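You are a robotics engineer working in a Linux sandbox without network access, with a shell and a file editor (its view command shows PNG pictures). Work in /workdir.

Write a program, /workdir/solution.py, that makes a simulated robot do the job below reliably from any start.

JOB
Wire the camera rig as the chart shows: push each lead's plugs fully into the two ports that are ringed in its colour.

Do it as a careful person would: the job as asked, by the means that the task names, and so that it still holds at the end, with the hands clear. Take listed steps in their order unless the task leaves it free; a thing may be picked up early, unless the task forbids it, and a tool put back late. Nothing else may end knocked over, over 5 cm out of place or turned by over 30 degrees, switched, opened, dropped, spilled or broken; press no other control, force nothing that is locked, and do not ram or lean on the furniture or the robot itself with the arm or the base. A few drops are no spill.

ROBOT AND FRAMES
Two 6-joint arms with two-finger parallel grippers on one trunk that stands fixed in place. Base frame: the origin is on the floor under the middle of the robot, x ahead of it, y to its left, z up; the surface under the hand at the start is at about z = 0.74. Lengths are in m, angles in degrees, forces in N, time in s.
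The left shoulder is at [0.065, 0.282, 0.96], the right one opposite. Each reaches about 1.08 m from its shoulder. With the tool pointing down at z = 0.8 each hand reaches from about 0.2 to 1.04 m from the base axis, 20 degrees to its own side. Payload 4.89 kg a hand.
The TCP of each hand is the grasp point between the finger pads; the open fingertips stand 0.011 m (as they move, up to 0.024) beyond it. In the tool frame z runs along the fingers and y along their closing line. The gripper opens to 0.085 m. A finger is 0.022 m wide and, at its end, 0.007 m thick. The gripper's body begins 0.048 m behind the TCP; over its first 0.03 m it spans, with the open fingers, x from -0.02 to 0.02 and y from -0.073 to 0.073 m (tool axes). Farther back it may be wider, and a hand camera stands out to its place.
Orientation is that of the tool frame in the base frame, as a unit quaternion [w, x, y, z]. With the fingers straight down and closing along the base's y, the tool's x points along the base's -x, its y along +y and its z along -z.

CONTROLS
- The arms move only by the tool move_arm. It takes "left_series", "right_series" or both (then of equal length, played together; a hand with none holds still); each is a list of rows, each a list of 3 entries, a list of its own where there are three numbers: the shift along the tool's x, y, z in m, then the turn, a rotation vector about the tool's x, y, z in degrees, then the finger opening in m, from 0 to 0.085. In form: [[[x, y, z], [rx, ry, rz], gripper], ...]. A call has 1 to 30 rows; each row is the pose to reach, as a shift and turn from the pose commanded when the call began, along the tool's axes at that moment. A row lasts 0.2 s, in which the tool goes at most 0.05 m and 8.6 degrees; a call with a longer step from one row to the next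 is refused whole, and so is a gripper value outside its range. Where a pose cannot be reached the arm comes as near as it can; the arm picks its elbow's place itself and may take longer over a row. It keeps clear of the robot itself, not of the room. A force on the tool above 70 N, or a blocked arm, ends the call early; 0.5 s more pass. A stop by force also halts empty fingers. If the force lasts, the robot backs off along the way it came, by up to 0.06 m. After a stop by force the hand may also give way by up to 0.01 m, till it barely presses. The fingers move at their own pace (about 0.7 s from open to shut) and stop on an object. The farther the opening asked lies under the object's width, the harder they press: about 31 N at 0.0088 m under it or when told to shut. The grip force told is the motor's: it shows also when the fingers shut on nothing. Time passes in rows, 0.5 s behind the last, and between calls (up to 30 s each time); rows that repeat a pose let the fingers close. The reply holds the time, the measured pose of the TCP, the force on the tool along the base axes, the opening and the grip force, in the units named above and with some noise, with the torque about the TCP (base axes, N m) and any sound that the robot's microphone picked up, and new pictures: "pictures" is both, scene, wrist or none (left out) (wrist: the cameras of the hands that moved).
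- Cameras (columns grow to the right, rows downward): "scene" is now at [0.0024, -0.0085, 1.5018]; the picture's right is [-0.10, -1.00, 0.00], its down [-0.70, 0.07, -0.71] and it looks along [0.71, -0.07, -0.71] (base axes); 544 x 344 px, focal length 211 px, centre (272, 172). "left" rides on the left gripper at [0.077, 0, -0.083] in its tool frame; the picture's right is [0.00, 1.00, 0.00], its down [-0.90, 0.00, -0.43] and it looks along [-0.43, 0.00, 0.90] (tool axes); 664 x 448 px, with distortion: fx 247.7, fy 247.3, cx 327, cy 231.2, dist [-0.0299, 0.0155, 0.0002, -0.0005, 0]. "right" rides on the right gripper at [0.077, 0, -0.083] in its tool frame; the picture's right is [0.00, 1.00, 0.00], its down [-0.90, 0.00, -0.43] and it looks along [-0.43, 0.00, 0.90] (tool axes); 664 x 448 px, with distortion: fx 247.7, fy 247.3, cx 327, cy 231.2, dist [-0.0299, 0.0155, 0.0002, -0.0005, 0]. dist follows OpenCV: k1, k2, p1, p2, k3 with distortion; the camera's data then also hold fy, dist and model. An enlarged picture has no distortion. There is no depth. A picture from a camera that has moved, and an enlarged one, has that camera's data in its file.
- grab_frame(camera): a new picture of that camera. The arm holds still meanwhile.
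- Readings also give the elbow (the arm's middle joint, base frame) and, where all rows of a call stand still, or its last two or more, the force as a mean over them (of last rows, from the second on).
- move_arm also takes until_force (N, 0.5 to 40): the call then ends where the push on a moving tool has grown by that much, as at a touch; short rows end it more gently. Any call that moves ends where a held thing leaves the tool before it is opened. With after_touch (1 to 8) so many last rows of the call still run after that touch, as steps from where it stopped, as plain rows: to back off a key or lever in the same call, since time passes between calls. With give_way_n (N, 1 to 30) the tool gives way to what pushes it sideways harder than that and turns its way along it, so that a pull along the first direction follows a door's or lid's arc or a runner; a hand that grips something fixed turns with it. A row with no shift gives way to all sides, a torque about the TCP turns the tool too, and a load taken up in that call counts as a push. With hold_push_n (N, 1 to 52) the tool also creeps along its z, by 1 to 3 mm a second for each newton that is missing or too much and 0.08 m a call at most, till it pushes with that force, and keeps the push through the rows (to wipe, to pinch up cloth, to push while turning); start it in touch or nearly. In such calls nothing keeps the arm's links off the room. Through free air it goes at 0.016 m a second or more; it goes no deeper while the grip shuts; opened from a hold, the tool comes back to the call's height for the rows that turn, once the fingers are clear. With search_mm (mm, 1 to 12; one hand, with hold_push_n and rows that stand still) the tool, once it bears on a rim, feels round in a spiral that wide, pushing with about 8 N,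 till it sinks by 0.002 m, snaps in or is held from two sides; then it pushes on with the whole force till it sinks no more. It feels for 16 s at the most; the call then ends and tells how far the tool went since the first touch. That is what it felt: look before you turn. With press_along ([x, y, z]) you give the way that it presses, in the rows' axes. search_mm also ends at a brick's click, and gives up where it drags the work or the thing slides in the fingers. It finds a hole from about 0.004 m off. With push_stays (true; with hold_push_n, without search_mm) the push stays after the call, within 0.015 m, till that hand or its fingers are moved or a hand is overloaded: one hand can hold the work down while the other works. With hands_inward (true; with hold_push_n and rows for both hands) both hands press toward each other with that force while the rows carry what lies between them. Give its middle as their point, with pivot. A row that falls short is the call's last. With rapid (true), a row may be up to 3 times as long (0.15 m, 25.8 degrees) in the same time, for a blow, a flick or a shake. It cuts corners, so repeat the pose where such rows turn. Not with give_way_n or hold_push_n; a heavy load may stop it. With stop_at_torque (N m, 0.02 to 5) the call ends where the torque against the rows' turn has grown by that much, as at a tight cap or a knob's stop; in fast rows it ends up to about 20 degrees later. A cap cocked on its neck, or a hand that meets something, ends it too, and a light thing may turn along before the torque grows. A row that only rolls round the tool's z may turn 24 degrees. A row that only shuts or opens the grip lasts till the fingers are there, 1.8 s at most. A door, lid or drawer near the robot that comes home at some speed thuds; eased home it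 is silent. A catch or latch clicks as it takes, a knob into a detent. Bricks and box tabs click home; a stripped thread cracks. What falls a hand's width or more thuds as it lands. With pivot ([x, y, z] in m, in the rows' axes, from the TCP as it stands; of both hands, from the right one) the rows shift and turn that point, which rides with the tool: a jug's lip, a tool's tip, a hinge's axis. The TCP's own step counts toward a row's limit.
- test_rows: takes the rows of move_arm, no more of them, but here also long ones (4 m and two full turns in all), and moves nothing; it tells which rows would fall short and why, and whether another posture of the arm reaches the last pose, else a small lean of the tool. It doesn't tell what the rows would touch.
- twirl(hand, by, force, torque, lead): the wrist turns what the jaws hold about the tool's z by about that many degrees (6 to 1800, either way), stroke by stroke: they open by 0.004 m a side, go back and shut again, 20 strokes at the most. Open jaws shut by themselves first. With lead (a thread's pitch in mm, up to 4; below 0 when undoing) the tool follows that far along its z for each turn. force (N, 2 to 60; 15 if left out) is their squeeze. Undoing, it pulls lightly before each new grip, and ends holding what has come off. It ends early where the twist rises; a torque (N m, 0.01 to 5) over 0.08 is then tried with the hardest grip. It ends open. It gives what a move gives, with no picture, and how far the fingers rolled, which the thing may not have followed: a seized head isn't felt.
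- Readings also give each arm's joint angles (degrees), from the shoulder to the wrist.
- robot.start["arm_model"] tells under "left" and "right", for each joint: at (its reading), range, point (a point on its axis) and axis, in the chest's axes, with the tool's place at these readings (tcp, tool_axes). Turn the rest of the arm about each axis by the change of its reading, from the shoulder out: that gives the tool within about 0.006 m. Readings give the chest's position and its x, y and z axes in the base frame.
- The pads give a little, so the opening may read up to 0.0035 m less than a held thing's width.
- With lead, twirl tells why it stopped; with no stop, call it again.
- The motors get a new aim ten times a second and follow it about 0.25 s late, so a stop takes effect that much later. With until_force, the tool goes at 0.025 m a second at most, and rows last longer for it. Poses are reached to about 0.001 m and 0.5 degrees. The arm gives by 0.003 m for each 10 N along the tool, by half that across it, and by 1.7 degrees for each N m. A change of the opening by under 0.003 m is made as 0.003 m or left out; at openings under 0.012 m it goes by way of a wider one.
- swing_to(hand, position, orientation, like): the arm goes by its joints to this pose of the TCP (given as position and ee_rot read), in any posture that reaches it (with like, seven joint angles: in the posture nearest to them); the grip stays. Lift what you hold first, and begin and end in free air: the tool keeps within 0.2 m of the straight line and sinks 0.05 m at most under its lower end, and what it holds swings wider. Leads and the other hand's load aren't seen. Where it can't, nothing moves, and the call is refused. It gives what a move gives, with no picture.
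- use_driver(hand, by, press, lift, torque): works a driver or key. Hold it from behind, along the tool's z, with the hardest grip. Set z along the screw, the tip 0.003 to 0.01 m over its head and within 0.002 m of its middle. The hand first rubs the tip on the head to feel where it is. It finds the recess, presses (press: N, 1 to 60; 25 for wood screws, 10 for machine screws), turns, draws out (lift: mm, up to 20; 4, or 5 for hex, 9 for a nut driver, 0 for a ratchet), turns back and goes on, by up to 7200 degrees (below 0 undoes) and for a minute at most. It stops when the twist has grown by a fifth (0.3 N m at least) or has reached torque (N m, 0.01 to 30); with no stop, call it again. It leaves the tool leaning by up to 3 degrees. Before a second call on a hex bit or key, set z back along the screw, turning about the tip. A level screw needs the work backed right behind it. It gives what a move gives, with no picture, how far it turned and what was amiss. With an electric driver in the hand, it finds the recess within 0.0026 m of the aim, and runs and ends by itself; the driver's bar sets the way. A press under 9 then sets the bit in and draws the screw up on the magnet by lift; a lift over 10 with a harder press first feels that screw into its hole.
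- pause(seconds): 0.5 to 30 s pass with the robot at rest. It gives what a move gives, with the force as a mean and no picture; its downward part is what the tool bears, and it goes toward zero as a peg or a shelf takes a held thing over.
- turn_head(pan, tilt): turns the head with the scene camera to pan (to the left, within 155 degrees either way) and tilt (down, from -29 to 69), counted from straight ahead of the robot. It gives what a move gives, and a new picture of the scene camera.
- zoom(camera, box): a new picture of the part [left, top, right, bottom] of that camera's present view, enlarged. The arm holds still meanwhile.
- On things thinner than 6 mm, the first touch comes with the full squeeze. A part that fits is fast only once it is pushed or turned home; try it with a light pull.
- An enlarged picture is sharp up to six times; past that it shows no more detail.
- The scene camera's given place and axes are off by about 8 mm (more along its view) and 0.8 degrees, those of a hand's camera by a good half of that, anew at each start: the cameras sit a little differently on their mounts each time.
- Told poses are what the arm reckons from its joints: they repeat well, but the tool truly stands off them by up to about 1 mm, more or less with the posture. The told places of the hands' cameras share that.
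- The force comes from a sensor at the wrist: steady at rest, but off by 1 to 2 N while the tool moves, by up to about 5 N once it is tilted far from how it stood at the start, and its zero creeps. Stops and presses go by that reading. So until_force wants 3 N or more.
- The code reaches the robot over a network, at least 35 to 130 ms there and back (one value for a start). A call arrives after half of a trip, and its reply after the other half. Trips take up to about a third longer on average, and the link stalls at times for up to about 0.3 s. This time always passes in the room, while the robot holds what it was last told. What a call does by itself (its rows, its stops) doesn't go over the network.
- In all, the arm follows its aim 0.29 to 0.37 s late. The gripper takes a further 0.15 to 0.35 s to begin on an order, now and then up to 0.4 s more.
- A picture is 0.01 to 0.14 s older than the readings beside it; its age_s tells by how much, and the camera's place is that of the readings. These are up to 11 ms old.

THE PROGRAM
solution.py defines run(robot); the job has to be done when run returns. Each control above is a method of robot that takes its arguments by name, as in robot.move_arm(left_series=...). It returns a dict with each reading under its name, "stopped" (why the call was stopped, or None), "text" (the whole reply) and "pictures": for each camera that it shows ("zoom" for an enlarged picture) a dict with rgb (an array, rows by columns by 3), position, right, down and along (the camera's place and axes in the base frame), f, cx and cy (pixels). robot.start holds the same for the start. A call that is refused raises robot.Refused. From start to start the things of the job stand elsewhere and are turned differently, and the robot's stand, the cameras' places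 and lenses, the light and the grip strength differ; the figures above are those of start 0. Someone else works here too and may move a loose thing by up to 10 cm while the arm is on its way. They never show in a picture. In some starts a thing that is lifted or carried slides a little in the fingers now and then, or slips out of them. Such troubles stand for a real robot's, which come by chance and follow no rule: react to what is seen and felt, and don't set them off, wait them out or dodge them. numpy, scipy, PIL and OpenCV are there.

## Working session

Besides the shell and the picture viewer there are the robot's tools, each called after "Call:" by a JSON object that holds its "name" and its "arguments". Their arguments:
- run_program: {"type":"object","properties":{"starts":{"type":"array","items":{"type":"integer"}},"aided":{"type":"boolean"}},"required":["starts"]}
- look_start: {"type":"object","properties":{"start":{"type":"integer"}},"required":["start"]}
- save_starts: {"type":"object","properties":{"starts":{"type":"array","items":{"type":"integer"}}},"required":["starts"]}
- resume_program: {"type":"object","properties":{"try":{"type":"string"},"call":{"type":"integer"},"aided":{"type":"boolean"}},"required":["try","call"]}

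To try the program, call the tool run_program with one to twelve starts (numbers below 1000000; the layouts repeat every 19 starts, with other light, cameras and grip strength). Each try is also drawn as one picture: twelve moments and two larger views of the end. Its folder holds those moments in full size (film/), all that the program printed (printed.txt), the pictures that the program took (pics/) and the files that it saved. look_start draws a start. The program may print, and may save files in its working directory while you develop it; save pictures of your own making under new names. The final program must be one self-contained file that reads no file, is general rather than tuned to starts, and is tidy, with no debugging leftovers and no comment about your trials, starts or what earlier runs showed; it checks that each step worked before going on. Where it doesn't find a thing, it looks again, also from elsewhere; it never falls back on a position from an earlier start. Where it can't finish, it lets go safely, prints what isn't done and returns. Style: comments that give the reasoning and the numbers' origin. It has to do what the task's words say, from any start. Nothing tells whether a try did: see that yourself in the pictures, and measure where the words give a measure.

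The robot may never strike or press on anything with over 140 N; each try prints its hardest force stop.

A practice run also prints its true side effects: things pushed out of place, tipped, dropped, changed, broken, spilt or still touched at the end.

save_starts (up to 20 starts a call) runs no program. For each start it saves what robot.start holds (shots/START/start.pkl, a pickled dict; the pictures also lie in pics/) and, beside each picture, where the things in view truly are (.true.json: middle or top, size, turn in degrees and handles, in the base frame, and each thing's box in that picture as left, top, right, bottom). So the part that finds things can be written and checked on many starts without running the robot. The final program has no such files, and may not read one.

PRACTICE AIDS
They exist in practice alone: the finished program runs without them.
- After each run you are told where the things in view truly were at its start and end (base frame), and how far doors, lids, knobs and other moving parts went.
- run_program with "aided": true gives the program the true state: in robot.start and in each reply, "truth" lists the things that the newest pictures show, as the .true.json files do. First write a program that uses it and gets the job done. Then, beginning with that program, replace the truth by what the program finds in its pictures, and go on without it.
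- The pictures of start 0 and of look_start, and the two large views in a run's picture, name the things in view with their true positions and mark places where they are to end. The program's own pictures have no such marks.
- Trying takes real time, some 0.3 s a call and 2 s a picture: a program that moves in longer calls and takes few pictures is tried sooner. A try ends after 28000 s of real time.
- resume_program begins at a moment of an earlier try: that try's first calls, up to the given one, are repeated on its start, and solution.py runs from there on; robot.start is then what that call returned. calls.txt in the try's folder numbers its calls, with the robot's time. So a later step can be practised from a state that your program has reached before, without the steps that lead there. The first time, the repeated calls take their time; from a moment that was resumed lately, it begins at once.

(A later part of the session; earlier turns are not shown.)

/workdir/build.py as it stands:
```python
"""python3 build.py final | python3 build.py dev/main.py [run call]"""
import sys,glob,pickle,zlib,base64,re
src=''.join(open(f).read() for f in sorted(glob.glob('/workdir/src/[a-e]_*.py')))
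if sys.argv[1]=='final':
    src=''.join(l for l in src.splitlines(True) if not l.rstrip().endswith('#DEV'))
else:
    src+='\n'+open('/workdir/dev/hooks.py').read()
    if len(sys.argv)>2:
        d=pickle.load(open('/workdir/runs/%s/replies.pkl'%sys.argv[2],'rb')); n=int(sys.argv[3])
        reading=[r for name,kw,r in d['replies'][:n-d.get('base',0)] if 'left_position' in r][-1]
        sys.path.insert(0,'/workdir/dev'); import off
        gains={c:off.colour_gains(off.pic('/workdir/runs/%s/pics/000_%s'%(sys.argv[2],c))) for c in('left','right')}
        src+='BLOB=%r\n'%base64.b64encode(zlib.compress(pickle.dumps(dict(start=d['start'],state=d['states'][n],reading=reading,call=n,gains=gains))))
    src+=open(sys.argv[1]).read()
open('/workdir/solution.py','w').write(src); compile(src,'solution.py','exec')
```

```bash
cd /workdir && sed -n 1,300p src/d_job.py
```

```text
# ---------------------------------------------------------------- taking a plug

class Clutter:
    """How high things stand round a plug that lies at `pose`, as far as one picture tells."""

    def __init__(self, view, plug, pose, table, reach):
        def laid(mask, z):
            return view.from_above(mask, np.r_[pose.p[:2], z], reach, 0.001)[0] > 0.5

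        def disc(size):
            return cv2.getStructuringElement(cv2.MORPH_ELLIPSE, (size, size))

        def wider_than(cells, size):
            return cv2.morphologyEx(cells.astype(np.uint8), cv2.MORPH_OPEN, disc(size))

        # Other leads are taken to lie as high as this plug: a cord reaches 2 mm over its axis and
        # a plug 8. The plug itself, swollen by 1.5 mm for the blur, is no obstacle.
        level = pose.place(-UP * BODY / 2)[2]
        coloured = np.max([view.mask(colour) for colour in COLOURS], 0)
        own = [(pose.place(part)[:, None] + around(0, 0.0015)).reshape(-1, 3) for part in plug.parts]
        leads, bodies = np.zeros((2, *laid(coloured, level).shape), np.uint8)
        for colour, (_, _, tip_width, tip) in PLUGS.items():
            lead = laid(view.without(view.mask(colour), own), level)
            leads |= wider_than(lead, 2)
            bodies |= wider_than(lead, 8)
            # The metal tips have no colour, so each body is drawn out by a tip's length both ways.
            for outline in cv2.findContours(wider_than(lead, 8), cv2.RETR_EXTERNAL, cv2.CHAIN_APPROX_NONE)[0]:
                middle, sides, angle = cv2.minAreaRect(outline)
                drawn = [side + 2000 * tip if side == max(sides) else 1000 * tip_width for side in sides]
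                cv2.fillConvexPoly(leads, cv2.boxPoints((middle, drawn, angle)).round().astype(np.int32), 1)
        # A tray's rim is as beige as its floor, but it is the 4 mm that border on the mat.
        rim = table + RIM_HEIGHT
        mat = wider_than(laid(view.mask("mat"), rim), 3)
        tray = wider_than(~laid(coloured, rim) & (mat == 0), 3)
        for _ in range(16):                 # the mat goes on under a plug that lies along a rim
            mat = cv2.dilate(mat, disc(3)) & (tray == 0)
        rims = tray & cv2.dilate(mat, disc(9))
        dark = wider_than(laid((view.hsv[..., 2] > 0.15).astype(np.float32), rim) == 0, 5)
        self.tops = np.max([leads * (level + 0.002), bodies * (level + 0.008), (rims | dark) * rim], 0)
        self.corner = pose.p[:2] - reach

    def depth(self, points):
        """How deep the points would stick in those things, as a root mean square."""
        cells = np.clip(np.round((points[:, :2] - self.corner) / 0.001), 0, len(self.tops) - 1)
        return np.sqrt(np.mean(np.maximum(0, self.tops[tuple(cells.astype(int).T)] - points[:, 2]) ** 2))


class Grasp:
    """A way to take a loose plug, with the tool tilted from above it toward its cord."""

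    FREE = 0.0003       # the depth in clutter that a graze of the fingers' very edge comes to

    def __init__(self, plug, pose, tilt, back, flipped=False):
        """`back` is how far behind the face the middle of the pads' contact lies. The camera is
        on the side of the tip; a flipped grasp has the tool turned half round."""
        axis = pose.R[:, 2]
        ahead = -axis if flipped else axis
        across = unit(np.cross(ahead, UP))
        over = np.cross(across, ahead)
        sin, cos, tan = (f(np.radians(tilt)) for f in (np.sin, np.cos, np.tan))
        axes = np.c_[cos * ahead + sin * over, across, sin * ahead - cos * over]
        body = pose.place(plug.parts[0]) - pose.p
        self.width = np.ptp(body @ across)
        # The pads' lowest corner goes to 1.5 mm over what the plug lies on.
        depth = min(np.max(body @ over), 0.007) - 0.0015
        side, tan = (1 if tilt >= 0 else -1), max(abs(tan), 1e-6)
        contact = -depth * tan, min(depth / tan, 2 * PAD_X / cos - depth * tan)
        self.bite = pose.p - back * axis
        corner = self.bite - side * np.mean(contact) * ahead - depth * over
        self.tool = Pose(corner - axes @ [-side * PAD_X, 0, PAD_Z], axes)
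        self.opening = self.width + 0.007
        self.held = self.tool.inverse() @ pose
        self.tilt, self.back = tilt, back

    def fingertips(self):
        """Points on the undersides of the fingers, all along their way from open to shut."""
        edge = [(x, PAD_Z) for x in np.linspace(-PAD_X, PAD_X, 9)]
        edge += [(x, PAD_Z - up) for x in (-PAD_X, PAD_X) for up in (0.003, 0.006, 0.009, 0.012)]
        sides = np.arange(self.width / 2 + 0.001, self.opening / 2 + 0.008, 0.0015)
        return self.tool.place([(x, y, z) for x, z in edge for y in (*sides, *-sides)])


def spare(held):
    """How far the pads stay off the port's face when a plug that is held like that is home."""
    return -held.local([[PAD_X, 0, PAD_Z], [-PAD_X, 0, PAD_Z]])[:, 2].max()


# ---------------------------------------------------------------- the job

class Job:
    HOVER = 0.018       # of the tip over the port while it is aimed: its ring still shows whole

    def __init__(self, robot):
        self.hands = left, right = Hand(robot, "left"), Hand(robot, "right")
        left.other, right.other = right, left
        self.plugs = {colour: Plug(colour) for colour in COLOURS}
        self.rig = self.room = None
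        self.done = set()                   # the ports whose plugs were felt or seen to be home
        self.lay_by = None                  # where the plug in hand can be put down again
        self.lay_bys = {colour: [] for colour in COLOURS}       # where plugs were moved to so far
        self.failed = []                    # the grasps that did not work, and are not tried again

    def set_rig(self, rig):
        self.rig, self.room = rig, Room(rig)
        for hand in self.hands:
            hand.room = self.room

    # ------------------------------------------------------------ survey

    def find_rings(self):
        """The rings' rough places. The hands look in turn, from the free air up and behind them."""
        z = TABLE_GUESS + HUB_HEIGHT + 0.005
        for (x, y), hand in itertools.product(((0.5, 0.2), (0.45, 0.3), (0.52, 0.12)), self.hands):
            hand.follow([Pose([x, hand.sign * y, 1.12], tool_axes(0, 28))], FULLY_OPEN)
            blobs = ring_blobs(hand.look(), z)
            if blobs:                       # blur washes out some rings unless they are enlarged
                middle = np.median([point for _, point in blobs], 0)
                rings = ring_rows(ring_blobs(hand.look(around(middle, np.array([0.14, 0.24, 0]))), z))
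                note("first look", hand.side, len(blobs), bool(rings), hand.gains)  #DEV
                if rings:
                    return rings
        raise Setback("the rig's rings are not to be seen")

    def survey(self):
        """Find the rig, measure its ports and both hand cameras' mounts, and find the walls."""
        self.set_rig(Rig(self.find_rings()))
        middle, views = self.rig.rings().mean(0), []
        # Turns about two axes show where a camera sits on its hand; near and far views show the
        # scale. These four (inward yaw, lean, distance, sideways) settle it to about 0.5 mm.
        for hand in self.hands:
            for yaw, lean, distance, aside in ((-30, 12, 0.2, 0.1), (0, 55, 0.21, -0.03),
                                               (70, 35, 0.23, 0), (0, 25, 0.42, 0)):
                target = middle + [0, hand.sign * aside, 0]
                poses = (hand.viewpoint(target, -hand.sign * yaw, lean + more, distance)
                         for more in (0, 10, 20))
                pose = next((p for p in poses if hand.room_for(p, FULLY_OPEN) > 0.04), None)
                if pose:
                    hand.go(pose, FULLY_OPEN)
                    views.append(hand.look(np.concatenate([around(r, 0.035) for r in self.rig.rings()])))
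            hand.park()
        mounts = self.rig.calibrate(views)
        self.set_rig(self.rig)
        note("rig", self.rig.pose.p.round(4), heading(self.rig.pose.R[:, 0]).round(2))  #DEV
        for hand in self.hands:
            hand.mount_error = mounts[hand.side]
            self.room.see_side(self.overview(hand), hand.side)
        return self.rig

    def overview(self, hand, x=-0.03, y=0.31):
        """A picture of the table about this place of the rig's frame, y to the hand's side."""
        target = self.room.frame.place([x, hand.sign * y, -HUB_HEIGHT])
        poses = (hand.viewpoint(target, 0, lean, 0.27) for lean in (-5, 5, 15, 25))
        pose = next((pose for pose in poses if hand.room_for(pose, FULLY_OPEN) > 0.02), None)
        if pose is None:
            raise Setback("the hand cannot get over the table to look")
        hand.other.park()                   # before or after, as the arms let each other by
        hand.go(pose, FULLY_OPEN)
        hand.other.park()
        return hand.look()

    def find_rig(self, hand):
        """See if the rig still stands where it stood, from far enough to take in 10 cm round it."""
        middle = self.rig.rings().mean(0)
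        for pose in (hand.home(), *(hand.viewpoint(middle, -hand.sign * yaw, lean, 0.36)
                                    for yaw, lean in ((0, 25), (40, 35)))):
            hand.go(pose, FULLY_OPEN)
            view = hand.look(around(middle, np.array([0.17, 0.24, 0])))
            if self.rig.register([view]) or self.rig.find_again(view):
                return
        raise Setback("the rig's rings are not to be seen")

    # ------------------------------------------------------------ finding a loose plug

    def loose_blobs(self, view, plug):
        """Where the view shows blobs like this colour's plugs, other than rings and chart."""
        hidden = []
        for key in ((plug.colour, "hub"), (plug.colour, "device")):
            ring = self.rig.port(key) + circle(RING_RADIUS + 0.002, 12)
            standing = self.rig.port(key) + around(UP * 0.02, np.array([0.01, 0.01, 0.02]))
            hidden += [ring, standing] if key in self.rig.plugged else [ring]
        blobs = plug.blobs(view, view.at_height(view.centre, self.rig.table() + 0.01), 0.33, hidden)
        return [blob for blob in blobs if self.room.frame.local(blob)[0] < CHART_FOOT + 0.02]

    def loose_plug(self, plug):
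        """A hand that sees a loose plug of the colour, its wide and close pictures, and the pose.

        The search begins on the side of the lead's device, and then goes over the whole table.
        """
        first = self.hands[int(self.rig.ports[plug.colour, "device"][1] < 0)]
        for hand, x, y in ((first, -0.03, 0.31), (first, -0.03, 0.06), (first.other, -0.03, 0.25),
                           (first, 0.08, 0.12), (first.other, 0.08, 0.08), (first, 0.1, 0.36),
                           (first, -0.15, 0.2)):
            wide = self.overview(hand, x, y)
            # Of a lead's two plugs the inner one goes first: the outer one is then dragged less
            # near to the tray's inner rim. One that could not be taken makes way for the other.
            blobs = sorted(self.loose_blobs(wide, plug)[:3], key=lambda blob: hand.sign * blob[1])
            for blob in sorted(blobs, key=lambda blob: sum(
                    np.linalg.norm((grasp.bite - blob)[:2]) < 0.025 for grasp in self.failed)):
                view = hand.look(around(blob, np.array([0.045, 0.045, 0.003])))
                pose, share = plug.fit_lying([view], blob, self.rig.table())
                note("lying", plug.colour, hand.side, describe(self, pose), "share %.2f" % share)  #DEV
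                if share > 0.5:
                    return hand, wide, view, pose
        raise Setback("no loose plug of the colour is to be seen")

    # ------------------------------------------------------------ choosing a grasp

    def seat(self, hand, plug, key, held):
        """The tool pose in which the plug, held like that, is home in the port; or None."""
        if spare(held) < 0.0003:
            return None
        yaws = (0, 180) if plug.flat else range(-180, 180, 5)
        tools = [self.rig.home(key, yaw) @ held.inverse() for yaw in yaws]
        # The hand comes from the front if it can, else from its own side.
        front = self.rig.pose.R @ turn(UP, -hand.sign)[:, 1]
        return next((tool for tool in sorted(tools, key=lambda tool: -tool.R[:, 1] @ front)[:25]
                     if all(hand.room_for(tool.shifted(UP * up), plug.width) > 0.003
                            for up in (0.008, plug.tip + self.HOVER))), None)

    def possible(self, hand, grasp):
        """Whether the hand has room to come down into the grasp, and none like it has failed."""
        if any(np.linalg.norm(grasp.bite - failed.bite) < 0.005
               and grasp.tool.R[:, 2] @ failed.tool.R[:, 2] > 0.9 for failed in self.failed):
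            return False
        return all(hand.room_for(grasp.tool.shifted(UP * up), grasp.opening) > 0.003 for up in (0.005, 0.016, 0.03))

    def ready_grasp(self, hand, plug, key, pose, clutter, choosy=True):
        """The best grasp that leaves the plug ready for its port; or None.

        With a tilt under 40 degrees the camera all but touches the rig at the port. Such grasps,
        and those that graze something, are a last resort.
        """
        depth, least_tilt = (Grasp.FREE, 40) if choosy else (np.inf, 30)
        grasps = [Grasp(plug, pose, tilt, back) for tilt in range(least_tilt, 61, 5)
                  for back in np.arange(0.013, 0.0235, 0.001)]
        rated = [(clutter.depth(g.fingertips()), g) for g in grasps if spare(g.held) > 0.003]
        rated.sort(key=lambda r: r[0] / 0.0001 + abs(r[1].tilt - 50) / 10 + abs(spare(r[1].held) - 0.005) / 0.003)
        unfit = set()                       # tilts with which the hand cannot get to the port
        for met, grasp in rated:
            if met <= depth and grasp.tilt not in unfit and self.possible(hand, grasp):
                # The cord may swivel the plug in the fingers by some 6 degrees, either way.
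                if all(self.seat(hand, plug, key, Grasp(plug, pose, grasp.tilt + swivel, 0.024).held)
                       for swivel in (-6, 6)):
                    note("ready grasp tilt", grasp.tilt, "back %.1f spare %.1f depth %.2f" % (grasp.back * 1000, spare(grasp.held) * 1000, met * 1000))  #DEV
                    return grasp
                unfit.add(grasp.tilt)
        return None

    def any_grasp(self, hand, plug, pose, clutter, depth=Grasp.FREE):
        """The best free grasp that merely lifts the plug; or None."""
        grasps = [Grasp(plug, pose, tilt, back, flipped) for tilt in (0, 20, -20, 40, -40)
                  for back in np.arange(0.004, 0.025, 0.002) for flipped in (False, True)]
        rated = [(clutter.depth(grasp.fingertips()), grasp) for grasp in grasps]
        rated.sort(key=lambda r: r[0] / 0.0001 + abs(r[1].tilt) / 40 + abs(r[1].back - BODY / 2) / 0.006
                   + r[1].tool.R[0, 0])
        grasp = next((grasp for met, grasp in rated if met <= depth and self.possible(hand, grasp)), None)
        note("any grasp", grasp and (grasp.tilt, round(grasp.back * 1000), round(clutter.depth(grasp.fingertips()) * 1000, 2)), "least depth %.2f" % (min(r[0] for r in rated) * 1000))  #DEV
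        return grasp

    # ------------------------------------------------------------ picking up and putting down

    def pick(self, plug, key):
        """Get a plug of the colour into a hand, held ready for the port; gives that hand."""
        for turns_left in (3, 2, 1, 0):
            hand, wide, view, pose = self.loose_plug(plug)
            clutter = Clutter(view, plug, pose, self.rig.table(), 0.05)
            grasp = (self.ready_grasp(hand, plug, key, pose, clutter, turns_left > 0)
                     or self.any_grasp(hand, plug, pose, clutter, np.inf)
                     or Grasp(plug, pose, 0, BODY / 2, flipped=pose.R[0, 2] > 0))
            pose = self.look_closer(hand, plug, view, pose, grasp)
            clutter = Clutter(view, plug, pose, self.rig.table(), 0.05)
            grasp = self.ready_grasp(hand, plug, key, pose, clutter, turns_left > 0)
            if grasp:
                self.take(hand, plug, grasp)
                self.lay_by = pose
                return hand
            # It lies out of reach, turned the wrong way or against something: move it first.
            grasp = self.any_grasp(hand, plug, pose, clutter, Grasp.FREE if turns_left % 2 else np.inf)
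            if grasp:
                self.lay_by = self.free_spot(hand, plug, wide, pose, grasp.held)
                self.take(hand, plug, grasp)
                self.put_down(hand)
            else:
                self.rake(hand, plug, pose, clutter)
        raise Setback("the plug does not come to lie so that it can be taken")

    def look_closer(self, hand, plug, view, pose, grasp):
        """A second look, from close by, gives the height and shows if the plug is still there."""
        poses = [grasp.tool.shifted(up * UP - back * grasp.tool.R[:, 2])
                 for back, up in ((0.06, 0), (0.04, 0.015), (0.02, 0.03), (0, 0.04), (0, 0.07), (0, 0.1), (0, 0.02))]
        wide = grasp.opening + 0.02
        hand.go(next((p for p in poses if hand.room_for(p, wide) > 0.008), poses[-1]), wide)
        middle = pose.place(-UP * BODY / 2)
        near = hand.look(around(middle, np.array([0.035, 0.035, 0.003])))
        pose, share = plug.fit_lying([view, near], middle, self.rig.table())
        note("lying2", plug.colour, describe(self, pose), "share %.2f" % share)  #DEV
        if share < 0.45:
            raise Setback("the plug does not lie as it was seen")
```

```bash
cd /workdir && sed -n 300,530p src/d_job.py; cat src/e_run.py
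```

```text
            raise Setback("the plug does not lie as it was seen")
        return pose

    def take(self, hand, plug, grasp):
        self.failed.append(grasp)           # till it has worked
        hand.send([hand.aim], grasp.opening)
        hand.go(grasp.tool.shifted(UP * 0.016))
        # The plug's height is seen only to 2 mm or so, so the fingers feel for what it lies on.
        # A touch that comes too soon may be the sensor's noise, and counts only if it comes twice.
        for _ in range(2):
            short = hand.lower(grasp.tool.shifted(-UP * 0.003)) - 0.003
            if short < 0.002:
                break
        note("descent short %.1f" % (short * 1000), "miss", ((hand.pose.p - grasp.tool.p) * 1000).round(1), "z %.1f" % ((hand.pose.p[2] - grasp.tool.p[2] + grasp.fingertips()[:, 2].min() - self.rig.table()) * 1000), hand.force)  #DEV
        if short > 0.0035:
            hand.follow([hand.aim.shifted(UP * 0.03)])
            raise Setback("the fingers met something over the plug")
        hand.send([hand.aim.shifted(UP * 0.0012)])
        hand.send([hand.aim], 0)
        # The gap tells which sides are gripped, and whether a cord is caught too.
        gap = hand.gap
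        flat = abs(gap - plug.width) < 0.0012
        if not flat and abs(gap - plug.thickness) > 0.0012:
            hand.let_go(grasp.opening, UP * 0.03)
            raise Setback(f"the fingers shut to {gap * 1000:.0f} mm, which is not the plug's size")
        seen = hand.pose.inverse() @ grasp.tool @ grasp.held
        axis, closing = unit(seen.R[:, 2] * [1, 0, 1]), np.eye(3)[1]
        hand.plug = plug
        hand.held = plug.frame(seen.p * [1, 0, 1], axis, closing if flat else np.cross(closing, axis))
        hand.move([hand.aim.shifted(UP * 0.02)])
        self.failed.remove(grasp)

    def laying(self, hand, held, spot):
        """The tool pose that lays a plug, held like that, at the spot; or None.

        It lies level if the hand has room for that, and else is set down tip first.
        """
        level = unit(spot.R[:, 2] * [1, 1, 0])
        own = Plug.frame(held.place(-UP * BODY / 2), held.R[:, 2], np.eye(3)[1])
        for pitch, side in itertools.product((0, 20, 40, 60), (1, -1)):
            across = np.cross(level, UP)
            axis = turn(across, -pitch) @ level
            middle = spot.place(-UP * BODY / 2) - axis[2] * 0.025 * UP
            tool = Plug.frame(middle, axis, side * across) @ own.inverse()
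            if tool.R[2, 2] < -0.3 and min(hand.room_for(tool.shifted(UP * up), 0.025) for up in (0.005, 0.03)) > 0.003:
                return tool
        return None

    def free_spot(self, hand, plug, wide, pose, held):
        """A near place, not tried yet, where the plug would lie free and could be taken well."""
        clutter = Clutter(wide, plug, pose, self.rig.table(), 0.3)
        middle = pose.place(-UP * BODY / 2)
        ends = [self.rig.port(end) for end in self.rig.plugged if end[0] == plug.colour]
        patch = np.array([(0, y, z) for y in np.arange(-0.024, 0.025, 0.002) for z in np.arange(-0.035, 0.02, 0.002)])
        spots = []
        # The part of the table in front of and beside the rig, from the trays' front to their back.
        for x, y in itertools.product(np.arange(-0.14, 0.07, 0.02), np.arange(-0.4, 0.41, 0.02)):
            place = self.room.frame.place([x, y, 0.01 - HUB_HEIGHT])
            # The cord turns a plug that points elsewhere, and drags one over 0.27 m from its end.
            if self.room.clearance(np.array([[*place + UP * 0.02, 0]])) < 0.029 or any(
                    not 0.15 < np.linalg.norm(end - place) < 0.27 for end in ends):
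                continue
            axis = -turn(UP, 0.65 * heading(ends[0] - place) if ends else 0)[:, 0]
            spot = plug.frame(place + axis * BODY / 2, axis, np.cross(UP, axis))
            if clutter.depth(spot.place(patch) - UP * 0.005) < Grasp.FREE / 2:
                again = sum(np.linalg.norm(place - tried) < 0.03 for tried in self.lay_bys[plug.colour])
                spots.append((np.linalg.norm(place - middle) + again, place, spot))
        # The plug may come to lie 15 mm farther out and swung by 15 degrees; at best it is within
        # reach even so.
        for swing, (_, place, spot) in itertools.product((15, 0), sorted(spots, key=lambda spot: spot[0])):
            swung = [Pose(spot.p + [swing / 1000, 0, 0], turn(UP, by) @ spot.R) for by in (-swing, swing)]
            if (all(self.possible(hand, Grasp(plug, lying, 45, GRIP_BACK)) for lying in swung)
                    and self.laying(hand, held, spot)):
                note("spot", describe(self, spot), swing)  #DEV
                self.lay_bys[plug.colour].append(place)
                return spot
        raise Setback("there is no free place to lay the plug")

    def put_down(self, hand):
        tool = self.laying(hand, hand.held, self.lay_by)
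        if tool is None:
            raise Setback("the hand has no room to put the plug down")
        hand.go(tool.shifted(UP * 0.02))
        short = hand.lower(tool.shifted(-UP * 0.004))
        note("put down short %.1f" % (short * 1000))  #DEV
        hand.let_go(hand.gap + 0.008, UP * 0.03)

    def rake(self, hand, plug, pose, clutter):
        """Push a plug off the rim that it lies against, with shut fingers that pass over the rim."""
        grasps = [Grasp(plug, pose, 0, BODY / 2, flipped) for flipped in (False, True)]
        grasp = min(grasps, key=lambda grasp: grasp.tool.R[0, 0])
        middle, across = pose.place(-UP * BODY / 2), grasp.tool.R[:, 1]
        beside = np.array([(out, along) for out in np.arange(0.007, 0.018, 0.001) for along in (-0.01, 0, 0.01)])
        way = min((across, -across), key=lambda way: clutter.depth(
            middle + beside @ [way, pose.R[:, 2]] - UP * 0.005))
        # Shut, the fingers are 14 mm thick; they start 2 mm off the plug, and touch the rim first.
        start = grasp.tool.shifted(-way * (grasp.width / 2 + 0.009))
        start.p[2] = self.rig.table() + RIM_HEIGHT + PAD_Z
        self.failed.append(grasp)
        if middle[2] > self.rig.table() + RIM_HEIGHT + 0.003 or hand.room_for(start.shifted(UP * 0.005), 0) < 0.003:
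            raise Setback("the plug lies where the hand cannot take it")
        hand.go(start.shifted(UP * 0.015), 0)
        short = hand.lower(start.shifted(-UP * 0.001))
        hand.follow([hand.aim.shifted(UP * 0.001)])
        hand.follow([hand.aim.shifted(way * 0.027)], speed=0.05, until_force=6)
        note("rake short %.1f" % (short * 1000), "way", way.round(2), hand.force)  #DEV
        hand.follow([hand.aim.shifted(UP * 0.03)])

    # ------------------------------------------------------------ aiming

    def watchpoints(self, hand, key, tool):
        """Poses from which the other hand sees the plug from the side, the best first.

        At 70 degrees from the holding hand's view, the plugs beside it no longer hide it. The poses
        lie at least 12 degrees apart, so that a cord that hides it from one may not from the next.
        """
        watcher, target = hand.other, self.rig.port(key) + UP * 0.025
        yaw = heading(np.cross(tool.R[:, 1], UP))
        options = []
        for side, angle, lean, distance in itertools.product(
                (1, -1), (68, 82, 96, 54), (45, 30, 58), (0.25, 0.3, 0.21, 0.36)):
            azimuth = (yaw + side * angle + 180) % 360 - 180
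            if -35 < -watcher.sign * azimuth < 115:
                cost = abs(angle - 70) / 15 + abs(45 - lean) / 12 + abs(distance - 0.25) / 0.06
                options.append((cost, watcher.viewpoint(target, azimuth, lean, distance)))
        holder, poses = hand.arm.balls(tool, 0.03), []
        for _, pose in sorted(options, key=lambda option: option[0]):
            if len(poses) < 5 and all(pose.gap_to(other)[1] > 12 for other in poses):
                balls = watcher.arm.balls(pose, FULLY_OPEN)
                if balls is not None and self.room.clearance(balls, holder) > 0.02:
                    poses.append(pose)
        if not poses:
            raise Setback("the other hand finds no place to watch from")
        return poses

    def sight(self, hand, key, watchpoints):
        """Measure the rig's place and how the plug is held, with both hands' cameras.

        Cords may hide the plug, so side views are added till they show most of one outline.
        """
        port, plug = self.rig.port(key), hand.plug
        points = np.r_[around(port, np.array([0.06, 0.06, 0])),
                       around((hand.pose @ hand.held).p + UP * 0.015, 0.035)]
        sides = []
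        for _ in range(3):
            watchpoints.sort(key=lambda pose: not hand.other.route(pose, FULLY_OPEN))
            hand.other.go(watchpoints[0], FULLY_OPEN)
            hand.check_grip()
            sides.append(hand.other.look(points))
            views = [hand.look(points), *sides]
            if self.rig.register(views):
                tool = views[0].told @ hand.mount.inverse()
                pose, share = plug.fit_held(views, Fingers(hand.side, tool, hand.gap), hand.held)
                step = hand.held.step_to(tool.inverse() @ pose)  #DEV
                note("sight", key, "share %.2f" % share, "moved in hand", (step[:3] * 1000).round(1), np.degrees(step[3:]).round(1), "y %.1f spare %.1f" % ((tool.inverse() @ pose).p[1] * 1000, spare(tool.inverse() @ pose) * 1000))  #DEV
                if share > 0.68 + 0.06 * len(sides):
                    hand.held = tool.inverse() @ pose
                    return
            watchpoints.append(watchpoints.pop(0))
        raise Setback("the plug and its ring could not be made out")

    def aim(self, hand, key, skip):
        """Bring the plug over its port, measure it there, and give the tool's pose for home."""
        hover = watchpoints = None
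        for _ in range(5):
            seat = self.seat(hand, hand.plug, key, hand.held)
            if seat is None:
                raise Setback("as the plug is held, the hand cannot bring it to the port")
            wanted = seat.shifted(UP * (hand.plug.tip + self.HOVER))
            if hover and np.all(np.less(hover.gap_to(wanted), (0.006, 8))):
                return seat
            hover = wanted
            hand.go(hover)
            if not watchpoints or hand.clearance(hover, 0.03) < 0.01:
                watchpoints = self.watchpoints(hand, key, hover)
                watchpoints = watchpoints[skip:] + watchpoints[:skip]
            self.sight(hand, key, watchpoints)
        raise Setback("the plug does not stay put in the fingers")

    # ------------------------------------------------------------ pushing home

    @staticmethod
    def steer(hand, seat, drop, force=np.zeros(3)):
        """Go down by `drop`, and bring the grip back over the hole, since the arm bends under a push.

        What the hole itself pushes the hand aside (0.3 mm for each N) is not fought.
        """
        grip = hand.held.place(-UP * GRIP_BACK)
        off = hand.pose.place(grip) - seat.place(grip) - 0.0003 * force
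        axes = seat.R @ hand.pose.R.T @ hand.aim.R
        goal = Pose(hand.aim.place(grip) - [off[0], off[1], drop] - axes @ grip, axes)
        return hand.send([hand.aim.toward(goal, 0.5), goal, goal])

    def push(self, hand, seat):
        """Push the plug home in steps. True if it is; False if it bears on the rim, jams or slips."""
        grip, rest, snapped = hand.held.place(-UP * GRIP_BACK), hand.force, False
        for _ in range(18):
            force = hand.force - rest
            left = (hand.pose.place(grip) - seat.place(grip))[2]
            note("  push left %.1f" % (left * 1000), "off", ((hand.pose.place(grip) - seat.place(grip))[:2] * 1000).round(2), "F", force.round(1), "turn %.2f" % hand.pose.gap_to(seat)[1], "snap" * snapped)  #DEV
            # The plugs snap in at 18 N at most, and nothing resists before the tip is in.
            on_rim = force[2] > 6 and left > hand.plug.tip - 0.0007
            if (snapped and left < 0.0015) or on_rim or force[2] > 34 or left < -0.002 or hand.lost_plug():
                break
            snapped |= "snap" in self.steer(hand, seat, 0.004, force)["text"]
        hand.ease_off()
        return snapped and left < 0.003

    def insert(self, hand, key):
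        plug = hand.plug
        # The plug is least well seen in the pads' plane, so later tries are set off in that plane,
        # by what the tip's chamfer takes up.
        for tries, aside in enumerate((0, 0, 0.0012, -0.0012)):
            seat = self.aim(hand, key, tries)
            seat = seat.shifted(aside * np.cross(UP, seat.R[:, 1]))
            hand.follow([seat.shifted(UP * (plug.tip + 0.004))], speed=0.09)
            self.steer(hand, seat, hand.pose.p[2] - seat.p[2] - plug.tip - 0.0015)
            home = self.push(hand, seat)
            if home or hand.lost_plug():
                hand.let_go(max(hand.gap, plug.thickness) + 0.012, -0.05 * hand.aim.R[:, 2])
                self.rig.plugged.add(key)
                if not home:
                    raise Setback("the plug slipped from the fingers at the port")
                return
            hand.move([hand.aim.shifted(UP * (plug.tip + 0.012))])
        raise Setback("the plug does not go in")

    # ------------------------------------------------------------ checking

    def inspect(self, keys):
        """Look at these ports. Gives how far each plug stands out, or None if there is none.

        Cords hide a part of each plug, so the views of two places of each hand are fitted
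        together, and those of two more places each if some plug still seems amiss.
        """
        views, outs = [], dict.fromkeys(keys)
        for places in (((0, 50), (45, 45)), ((-25, 40), (80, 50))):
            amiss = [key for key, out in outs.items() if not self.is_home(out)]
            for hand in self.hands if amiss else ():
                hand.other.park()
                target = self.rig.pose.place([0.06, hand.sign * 0.03, 0.02])
                points = np.concatenate([around(ring + UP * 0.02, 0.025) for ring in self.rig.rings()])
                for yaw, lean in places:
                    pose = hand.viewpoint(target, -hand.sign * yaw, lean, 0.28)
                    if hand.room_for(pose, FULLY_OPEN) > 0.03:
                        hand.go(pose, FULLY_OPEN)
                        view = hand.look(points)
                        if self.rig.register([view]) or self.rig.find_again(view):
                            views.append(view)
            for key in amiss:
                out, share = self.plugs[key[0]].fit_standing(views, self.rig.home(key))
                note("standing", key, "out %.1f share %.2f of %d" % (out * 1000, share, len(views)))  #DEV
                # A plug that is there shows a third of its outline, an empty ring under a tenth.
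                outs[key] = out if share > 0.14 * len(views) else None
        if keys and len(views) < 2:
            raise Setback("the rig's rings are not to be seen")
        return outs

    @staticmethod
    def is_home(out):
        """How far a plug stands out is seen to 0.7 mm."""
        return out is not None and out < 0.0009

    def press_home(self, key, out):
        """Take a plug that stands out of its port by so much, and push it in."""
        plug = self.plugs[key[0]]
        self.rig.plugged.remove(key)
        lying = [plug.frame(np.zeros(3), np.eye(3)[0], across) for across in np.eye(3)[1:]]
        seats = ((hand, self.seat(hand, plug, key, Grasp(plug, pose, tilt, 0.021).held))
                 for tilt in (50, 60, 70) for pose in lying for hand in self.hands)
        hand, seat = next((pair for pair in seats if pair[1]), (None, None))
        self.rig.plugged.add(key)
        if seat is None:
            raise Setback("no hand can get at the plug")
        tool, back = seat.shifted(UP * out), -0.05 * seat.R[:, 2]
        hand.go(tool.shifted(back), plug.width + 0.012)
        reached = hand.follow([tool], speed=0.05, until_force=6)
        if reached:
            hand.send([hand.aim], 0)
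            hand.plug, hand.held = plug, seat.inverse() @ self.rig.home(key)
            self.push(hand, seat)           # past its catch a plug does not snap, so sight decides
        hand.let_go(plug.width + 0.012, back)
        if not reached:
            raise Setback("the fingers met something on their way to the plug")

    # ------------------------------------------------------------ the whole job

    def order(self):
        """The ports in the order in which they are wired.

        Devices go from the inside out on each side, so that no cord is dragged over a lead that
        is still to come. On the hub the flat plugs go first: they fit only two ways round, so the
        hand may have to come from the side, over ports that are still empty. The inner one leads,
        while no other cord hides it from the side, and the round ones follow from that end.
        """
        across = {key: port[1] for key, port in self.rig.ports.items()}
        devices = [key for key in across if key[1] == "device"]
        flat = [key for key in across if key[1] == "hub" and self.plugs[key[0]].flat]
        others = [key for key in across if key not in devices + flat]
        return (sorted(devices, key=lambda key: (across[key] < 0, abs(across[key]))),
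                sorted(flat, key=lambda key: abs(across[key]))
                + sorted(others, key=lambda key: abs(across[key] - across[flat[0]])))

    def wire(self, key):
        """One try at a port. A plug that stands there already is pushed on, not fetched."""
        out = self.inspect([key])[key] if key in self.rig.plugged else None
        if out is None:
            self.rig.plugged.discard(key)
            hand = self.pick(self.plugs[key[0]], key)
            self.find_rig(hand.other)
            self.insert(hand, key)
        elif not self.is_home(out):
            self.press_home(key, out)
        self.done.add(key)
        note("DONE", key); snapshot(self)  #DEV

    def attempt(self, what, tries, step, *arguments):
        """Try a step so many times, with empty hands each time; gives its result, or None."""
        for _ in range(tries):
            try:
                return step(*arguments)
            except Setback as setback:
                print(f"{what}: {setback}")
                note("SETBACK", what, setback)  #DEV
                self.free_hands()
                if self.rig: snapshot(self)  #DEV
        return None

    def free_hands(self):
        """Put down what a hand holds; if that fails, let it go where it is."""
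        for hand in self.hands:
            try:
                if hand.plug:
                    self.put_down(hand)
            except Setback as setback:
                note("SETBACK in put_down", setback)  #DEV
                hand.let_go(hand.gap + 0.012, UP * 0.03)

    def work(self):
        """Do the job; gives what is not done."""
        if not self.attempt("the survey", 3, self.survey):
            return ["the rig was not found, and nothing is wired"]
        snapshot(self)  #DEV
        wanted = []
        for row in self.order():
            wanted += row
            # A port that fails is left for a while, since a plug may lie under another lead.
            for tries in (4, 3, 2, 2):
                for key in wanted:
                    if key not in self.done:
                        self.attempt(name(key), tries, self.wire, key)
                # A cord that is caught can draw a plug out again, so all of them are looked at.
                outs = self.attempt("the check", 2, self.inspect, self.rig.plugged)
                if outs:
                    self.done = {key for key, out in outs.items() if self.is_home(out)}
                if self.done.issuperset(wanted):
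                    break
        return ([f"{name(key)} is not home" for key in self.rig.ports if key not in self.done]
                + ["the plugs could not be checked by sight"] * (outs is None))

    def withdraw(self):
        """Take both hands clear of the work."""
        self.free_hands()
        for hand in self.hands * 2 if self.room else ():    # one may have to go before the other
            hand.park()


def name(key):
    return f"the {key[1]}'s {key[0]} plug"


def run(robot):
    job = Job(robot)
    try:
        undone = job.work()
    finally:
        job.withdraw()
    print("Not done: " + "; ".join(undone) + "." if undone else "All twelve plugs are home.")
```

```bash
cd /workdir && cat dev/hooks.py dev/m3.py dev/sum.py; python3 build.py dev/m3.py; python3 dev/sum.py 021_start22 | head -120
```

```text
import pickle, time, base64, zlib, traceback
REPLIES = []
LOG = open("log.txt", "w") if __name__ != "replay" else None
def note(*a):
    line = "%6.1f #%d " % (CLOCK[0], BASE[0] + len(REPLIES)) + " ".join(str(x) for x in a)
    if LOG: LOG.write(line + "\n"); LOG.flush()
    else: print(line)
CLOCK = [0.0]; BASE = [0]
def told(hand, reply, poses):
    CLOCK[0] = reply["clock"]
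    if CLOCK[0] > 1300: raise RuntimeError("dev time cap")
    extra = [l for l in reply["text"].split("\n") if not l.startswith(("left_", "right_", "chest", "head", "clock", "left joints allow", "right joints allow"))]
    if reply["stopped"] or extra: note("   call", hand.side, len(poses), (reply["stopped"] or "")[:70], [e[:90] for e in extra if not e.startswith("stopped in")], "F", hand.force, "gap", hand.gap)
def keep(*a): pass
def describe(job, pose):
    m = pose.place(-UP * BODY / 2); l = job.rig.pose.local(m)
    return "mid %s rig %s tail %.0f pitch %.0f roll %.0f" % (m.round(4), (l[:2] * 1000).round(), heading(-pose.R[:, 2]), np.degrees(np.arcsin(pose.R[2, 2])), np.degrees(np.arcsin(abs(pose.R[2, 1]))))
class Recorder:
    def __init__(s, robot):
        s._r = robot; s.start = robot.start; s.Refused = robot.Refused
    def __getattr__(s, name):
        f = getattr(s._r, name)
        def call(**kw):
            r = f(**kw)
            REPLIES.append((name, kw, {**r, "pictures": {c: {k: v for k, v in p.items() if k != "rgb"} for c, p in r.get("pictures", {}).items()}}))
            return r
        return call
def state_of(job):
    return dict(done=job.done, rig=vars(job.rig).copy(), frame=job.room.frame, sides=dict(job.room.sides),
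                hands={h.side: dict(aim=h.aim, opening=h.opening, mount_error=h.mount_error, gains=h.gains) for h in job.hands})
def plain(o):
    if isinstance(o, Pose): return ("POSE", o.p, o.R)
    if isinstance(o, dict): return {k: plain(v) for k, v in o.items()}
    if isinstance(o, set): return set(o)
    return o
def unplain(o):
    if isinstance(o, tuple) and len(o) == 3 and isinstance(o[0], str) and o[0] == "POSE": return Pose(o[1], o[2])
    if isinstance(o, dict): return {k: unplain(v) for k, v in o.items()}
    return o
STATES = {}
def snapshot(job):
    if job.rig: STATES[BASE[0] + len(REPLIES)] = plain(state_of(job))
def restore(robot, blob):
    d = pickle.loads(zlib.decompress(base64.b64decode(blob))); st = unplain(d["state"])
    now = robot.start; start = d["start"]
    for p in start["pictures"].values(): p["rgb"] = np.broadcast_to(np.uint8(np.arange(p["rgb"][1]) % 50 + 100)[:, None] * np.uint8([0, 1, 1]) + np.uint8([100, 0, 0]), p["rgb"])
    robot.start = start
    job = Job(robot); rig = Rig.__new__(Rig); vars(rig).update(st["rig"]); job.set_rig(rig)
    job.room.frame = st["frame"]; job.room.sides = st["sides"]
    for h in job.hands: h.gains = d.get("gains", {}).get(h.side); vars(h).update(st["hands"][h.side]); h.read(d["reading"])
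    BASE[0] = d["call"]; job.done = st.get('done', set(rig.plugged)); job.survey = lambda: True
    return job
def dump(robot):
    if LOG:
        start = {**robot.start, "pictures": {c: {**p, "rgb": p["rgb"].shape} for c, p in robot.start["pictures"].items()}}
        pickle.dump(dict(start=start, replies=REPLIES, states=STATES, base=BASE[0]), open("replies.pkl", "wb"))
def run(robot):
    robot=Recorder(robot)
    try:
        job=restore(robot,BLOB) if "BLOB" in globals() else Job(robot)
        undone=job.work(); job.withdraw(); note("MISSING",undone); print(undone or "ALL HOME"); snapshot(job)
    except Exception: note(traceback.format_exc()); print("CRASH")
    dump(robot)
import sys,glob,re
# compact log: only blocks with a setback (or, with -v, several sightings / re-lays)
v='-v' in sys.argv
for d in [a for a in sys.argv[1:] if a!='-v']:
  for f in sorted(glob.glob('/workdir/runs/%s*/log.txt'%d)):
    print('==',f.split('/')[-2]); block=[]; after=False
    for l in open(f):
        l=l.rstrip()
        if not re.match(r' *\d+\.\d #',l) and 'Error' not in l: continue
        block.append(l)
        if re.search('DONE|SETBACK|MISSING',l):
            odd='SETBACK' in l or after or v and (sum(' sight ' in b for b in block)>1 or any(re.search('spot|rake',b) for b in block))
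            after='SETBACK' in l
            if odd:
                for i,b in enumerate(block):
                    if 'register' in b or 'heard: snap' in b or 'changed by as muc' in b or re.search('ready grasp|any grasp',b) and 'lying2' in ''.join(block[i+1:i+2]): continue
                    if 'push left' in b and ('push left' in block[i+1] or 'snap' in b+block[i+1]): continue
                    print(re.sub(r'mid \[.*?\] ','',b)[:150])
            elif 'MISSING' in l and '[]' not in l: print(l)
            block=[]
    for b in block: print(b[:150])
== 021_start22
 119.3 #88 lying blue left rig [-63. 406.] tail -1 pitch -0 roll 7 share 1.00
 122.0 #90 lying2 blue rig [-63. 407.] tail -1 pitch 0 roll 2 share 0.96
 122.0 #90 ready grasp tilt 50 back 20.0 spare 5.0 depth 0.00
 127.0 #93 descent short -1.7 miss [ 0.2 -0.  -1.7] z 4.6 [-0.7  0.6  1.2]
 141.9 #102 INJECT drop blue at [ 96. 163.  37.] gap 0.0
 141.9 #102 SETBACK the device's blue plug the plug slipped from the fingers
 143.9 #105 lying blue left rig [108. 129.] tail -40 pitch 31 roll 58 share 0.39
 143.9 #106 lying blue left rig [ 30. 375.] tail -36 pitch -1 roll 7 share 1.00
 146.5 #108 lying2 blue rig [ 32. 375.] tail -35 pitch -0 roll 1 share 0.96
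 146.5 #108 any grasp (0, 14, np.float64(0.0)) least depth 0.00
 146.5 #108 spot rig [-20. 380.] tail 0 pitch -0 roll 0 15
 151.7 #111 descent short -0.1 miss [ 0.5 -0.5 -0.1] z 4.6 [0.4 0.  1.1]
 159.9 #116 put down short 3.6
 164.2 #121 lying blue left rig [ 63. 183.] tail 137 pitch -56 roll 31 share 0.48
 164.2 #122 lying blue left rig [-20. 379.] tail -4 pitch -1 roll 4 share 1.00
 167.0 #124 lying2 blue rig [-20. 379.] tail -4 pitch -1 roll 3 share 0.97
 167.0 #124 ready grasp tilt 50 back 20.0 spare 5.0 depth 0.00
 172.1 #127 descent short -1.5 miss [-0.6  0.1 -1.5] z 4.6 [-0.3  0.3  0.9]
 183.6 #135 sight ('blue', 'device') share 0.60 moved in hand [ 1.2 -0.1 -0.1] [-0.  2.  0.] y -0.1 spare 4.0
 185.5 #138 sight ('blue', 'device') share 1.60 moved in hand [ 1.3 -0.2 -0.2] [-0.   1.8  0. ] y -0.2 spare 3.9
 199.1 #148 DONE ('blue', 'device')
 205.2 #152 lying red right rig [ -70. -225.] tail -2 pitch 4 roll 0 share 1.00
 207.8 #154 lying2 red rig [ -72. -226.] tail -4 pitch 0 roll 0 share 0.97
 207.8 #154 ready grasp tilt 50 back 20.0 spare 5.1 depth 0.00
 212.6 #157 descent short -0.7 miss [-0.1  0.9 -0.7] z 5.1 [-1.5 -0.3  0.1]
 223.9 #165 sight ('red', 'device') share 0.88 moved in hand [ 0.9  0.2 -0.9] [0.  0.5 0. ] y 0.2 spare 4.3
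 229.6 #169   push left 6.3 off [-0.17 -0.03] F [-0.3  0.2  4.9] turn 0.40
 235.1 #173 INJECT slip in push at 6.2 gap 0.0
 235.1 #173   push left 6.4 off [-0.25  0.29] F [ 0.2  0.  -0.3] turn 0.78
 239.2 #176 SETBACK the device's red plug the plug slipped from the fingers at the port
 254.5 #186 standing ('red', 'device') out -5.9 share 0.26 of 4
 272.6 #196 standing ('red', 'device') out -5.3 share 0.38 of 8
 276.4 #199 lying red right rig [142. -18.] tail 6 pitch 42 roll 21 share 0.31
 276.4 #200 lying red right rig [  -2. -229.] tail 32 pitch -6 roll 0 share 1.00
 279.3 #202 lying2 red rig [  -3. -229.] tail 32 pitch -7 roll 0 share 0.99
 279.3 #202 ready grasp tilt 50 back 18.0 spare 3.1 depth 0.00
 284.3 #205 descent short -1.8 miss [ 0.7 -0.3 -1.8] z 5.1 [-0.1 -0.2  0.9]
 297.2 #213 INJECT drop red at [113. -31.  50.] gap 0.0
 297.2 #213 SETBACK the device's red plug the plug slipped from the fingers
 302.0 #218 lying red right rig [119.  -7.] tail -25 pitch -29 roll 3 share 1.00
 304.5 #220 lying2 red rig [121.  -6.] tail -36 pitch -44 roll 1 share 0.91
 304.5 #220 any grasp None least depth 0.00
 304.5 #220 SETBACK the device's red plug the plug lies where the hand cannot take it
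 309.7 #225 lying red right rig [120.  -7.] tail -39 pitch -47 roll 5 share 0.99
 312.8 #227 lying2 red rig [121.  -6.] tail -36 pitch -45 roll 2 share 0.86
 312.8 #227 any grasp None least depth 0.00
 312.8 #227 SETBACK the device's red plug the plug lies where the hand cannot take it
 315.8 #230 lying orange right rig [ -77. -307.] tail -4 pitch -4 roll 0 share 0.98
 318.2 #232 lying2 orange rig [ -78. -308.] tail -4 pitch 2 roll 0 share 1.00
 318.2 #232 ready grasp tilt 50 back 20.0 spare 5.1 depth 0.00
 322.9 #235 descent short -1.8 miss [ 0.7 -0.1 -1.8] z 5.0 [-1.9  0.   1.1]
 334.5 #243 sight ('orange', 'device') share 0.76 moved in hand [-0.2  0.1 -0.2] [-0.  -0.6  0. ] y 0.1 spare 5.6
 349.6 #254 DONE ('orange', 'device')
 402.3 #291 standing ('blue', 'device') out -0.3 share 2.18 of 4
 402.3 #291 standing ('orange', 'device') out 0.2 share 2.30 of 4
 402.3 #291 standing ('purple', 'device') out 0.1 share 2.61 of 4
 402.3 #291 standing ('yellow', 'device') out 0.1 share 2.30 of 4
 402.3 #291 standing ('green', 'device') out 0.1 share 2.11 of 4
 408.8 #296 lying red right rig [119.  -6.] tail -25 pitch -29 roll 1 share 1.00
 411.3 #298 lying2 red rig [122.  -6.] tail -36 pitch -45 roll 1 share 0.90
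 411.3 #298 any grasp None least depth 0.00
 411.3 #298 SETBACK the device's red plug the plug lies where the hand cannot take it
 416.5 #303 lying red right rig [120.  -6.] tail -38 pitch -46 roll 4 share 1.00
 419.6 #305 lying2 red rig [122.  -6.] tail -36 pitch -44 roll 2 share 0.84
 419.6 #305 any grasp None least depth 0.00
 419.6 #305 SETBACK the device's red plug the plug lies where the hand cannot take it
 424.8 #310 lying red right rig [120.  -7.] tail -38 pitch -46 roll 0 share 0.99
 428.0 #312 lying2 red rig [122.  -6.] tail -37 pitch -44 roll 1 share 0.88
 428.0 #312 any grasp None least depth 0.00
 428.0 #312 SETBACK the device's red plug the plug lies where the hand cannot take it
 443.4 #322 standing ('blue', 'device') out -0.4 share 1.99 of 4
 443.4 #322 standing ('orange', 'device') out 0.1 share 2.05 of 4
 443.4 #322 standing ('purple', 'device') out 0.1 share 2.37 of 4
 443.4 #322 standing ('yellow', 'device') out 0.1 share 2.08 of 4
 443.4 #322 standing ('green', 'device') out -0.1 share 1.91 of 4
 449.9 #327 lying red right rig [120.  -6.] tail -38 pitch -46 roll 3 share 1.00
 453.0 #329 lying2 red rig [122.  -6.] tail -37 pitch -45 roll 3 share 0.86
 453.0 #329 any grasp None least depth 0.00
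 453.0 #329 SETBACK the device's red plug the plug lies where the hand cannot take it
 458.4 #334 lying red right rig [119.  -6.] tail -25 pitch -29 roll 1 share 1.00
 460.9 #336 lying2 red rig [122.  -5.] tail -36 pitch -44 roll 2 share 0.90
 460.9 #336 any grasp None least depth 0.00
 460.9 #336 SETBACK the device's red plug the plug lies where the hand cannot take it
 479.7 #346 standing ('blue', 'device') out -0.4 share 1.97 of 4
 479.7 #346 standing ('orange', 'device') out -0.1 share 2.04 of 4
 479.7 #346 standing ('purple', 'device') out -0.0 share 2.26 of 4
 479.7 #346 standing ('yellow', 'device') out -0.1 share 2.01 of 4
 479.7 #346 standing ('green', 'device') out -0.0 share 2.08 of 4
 486.1 #351 lying red right rig [120.  -6.] tail -38 pitch -46 roll 6 share 0.99
 489.2 #353 lying2 red rig [122.  -6.] tail -37 pitch -45 roll 3 share 0.84
 489.2 #353 any grasp None least depth 0.00
 489.2 #353 SETBACK the device's red plug the plug lies where the hand cannot take it
 495.3 #358 lying red right rig [119.  -6.] tail -24 pitch -29 roll 2 share 1.00
 497.8 #360 lying2 red rig [122.  -6.] tail -36 pitch -45 roll 4 share 0.90
 497.8 #360 any grasp None least depth 0.00
 497.8 #360 SETBACK the device's red plug the plug lies where the hand cannot take it
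 514.0 #370 standing ('blue', 'device') out -0.4 share 1.91 of 4
 514.0 #370 standing ('orange', 'device') out -0.1 share 2.09 of 4
 514.0 #370 standing ('purple', 'device') out 0.0 share 2.34 of 4
 514.0 #370 standing ('yellow', 'device') out 0.1 share 1.85 of 4
 514.0 #370 standing ('green', 'device') out -0.1 share 2.00 of 4
 521.1 #375 lying red right rig [120.  -6.] tail -39 pitch -47 roll 0 share 0.99
 524.2 #377 lying2 red rig [122.  -6.] tail -36 pitch -44 roll 2 share 0.84
 524.2 #377 any grasp None least depth 0.00
 524.2 #377 SETBACK the device's red plug the plug lies where the hand cannot take it
 531.2 #382 lying red right rig [119.  -6.] tail -25 pitch -29 roll 1 share 1.00
 533.7 #384 lying2 red rig [122.  -6.] tail -37 pitch -45 roll 1 share 0.89
 533.7 #384 any grasp None least depth 0.00
 533.7 #384 SETBACK the device's red plug the plug lies where the hand cannot take it
 539.7 #389 lying red right rig [119.  -6.] tail -25 pitch -29 roll 0 share 1.00
 542.2 #391 lying2 red rig [122.  -6.] tail -36 pitch -44 roll 4 share 0.89
 542.2 #391 any grasp None least depth 0.00
 542.2 #391 SETBACK the device's red plug the plug lies where the hand cannot take it
 547.3 #396 lying red right rig [120.  -6.] tail -38 pitch -46 roll 1 share 0.99
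 550.4 #398 lying2 red rig [122.  -6.] tail -37 pitch -45 roll 0 share 0.86
 550.4 #398 any grasp None least depth 0.00
 550.4 #398 SETBACK the device's red plug the plug lies where the hand cannot take it
 553.4 #401 lying green right rig [  41. -347.] tail 46 pitch 1 roll 87 share 0.97
 556.2 #403 lying2 green rig [  41. -347.] tail 47 pitch -1 roll 88 share 0.90
```

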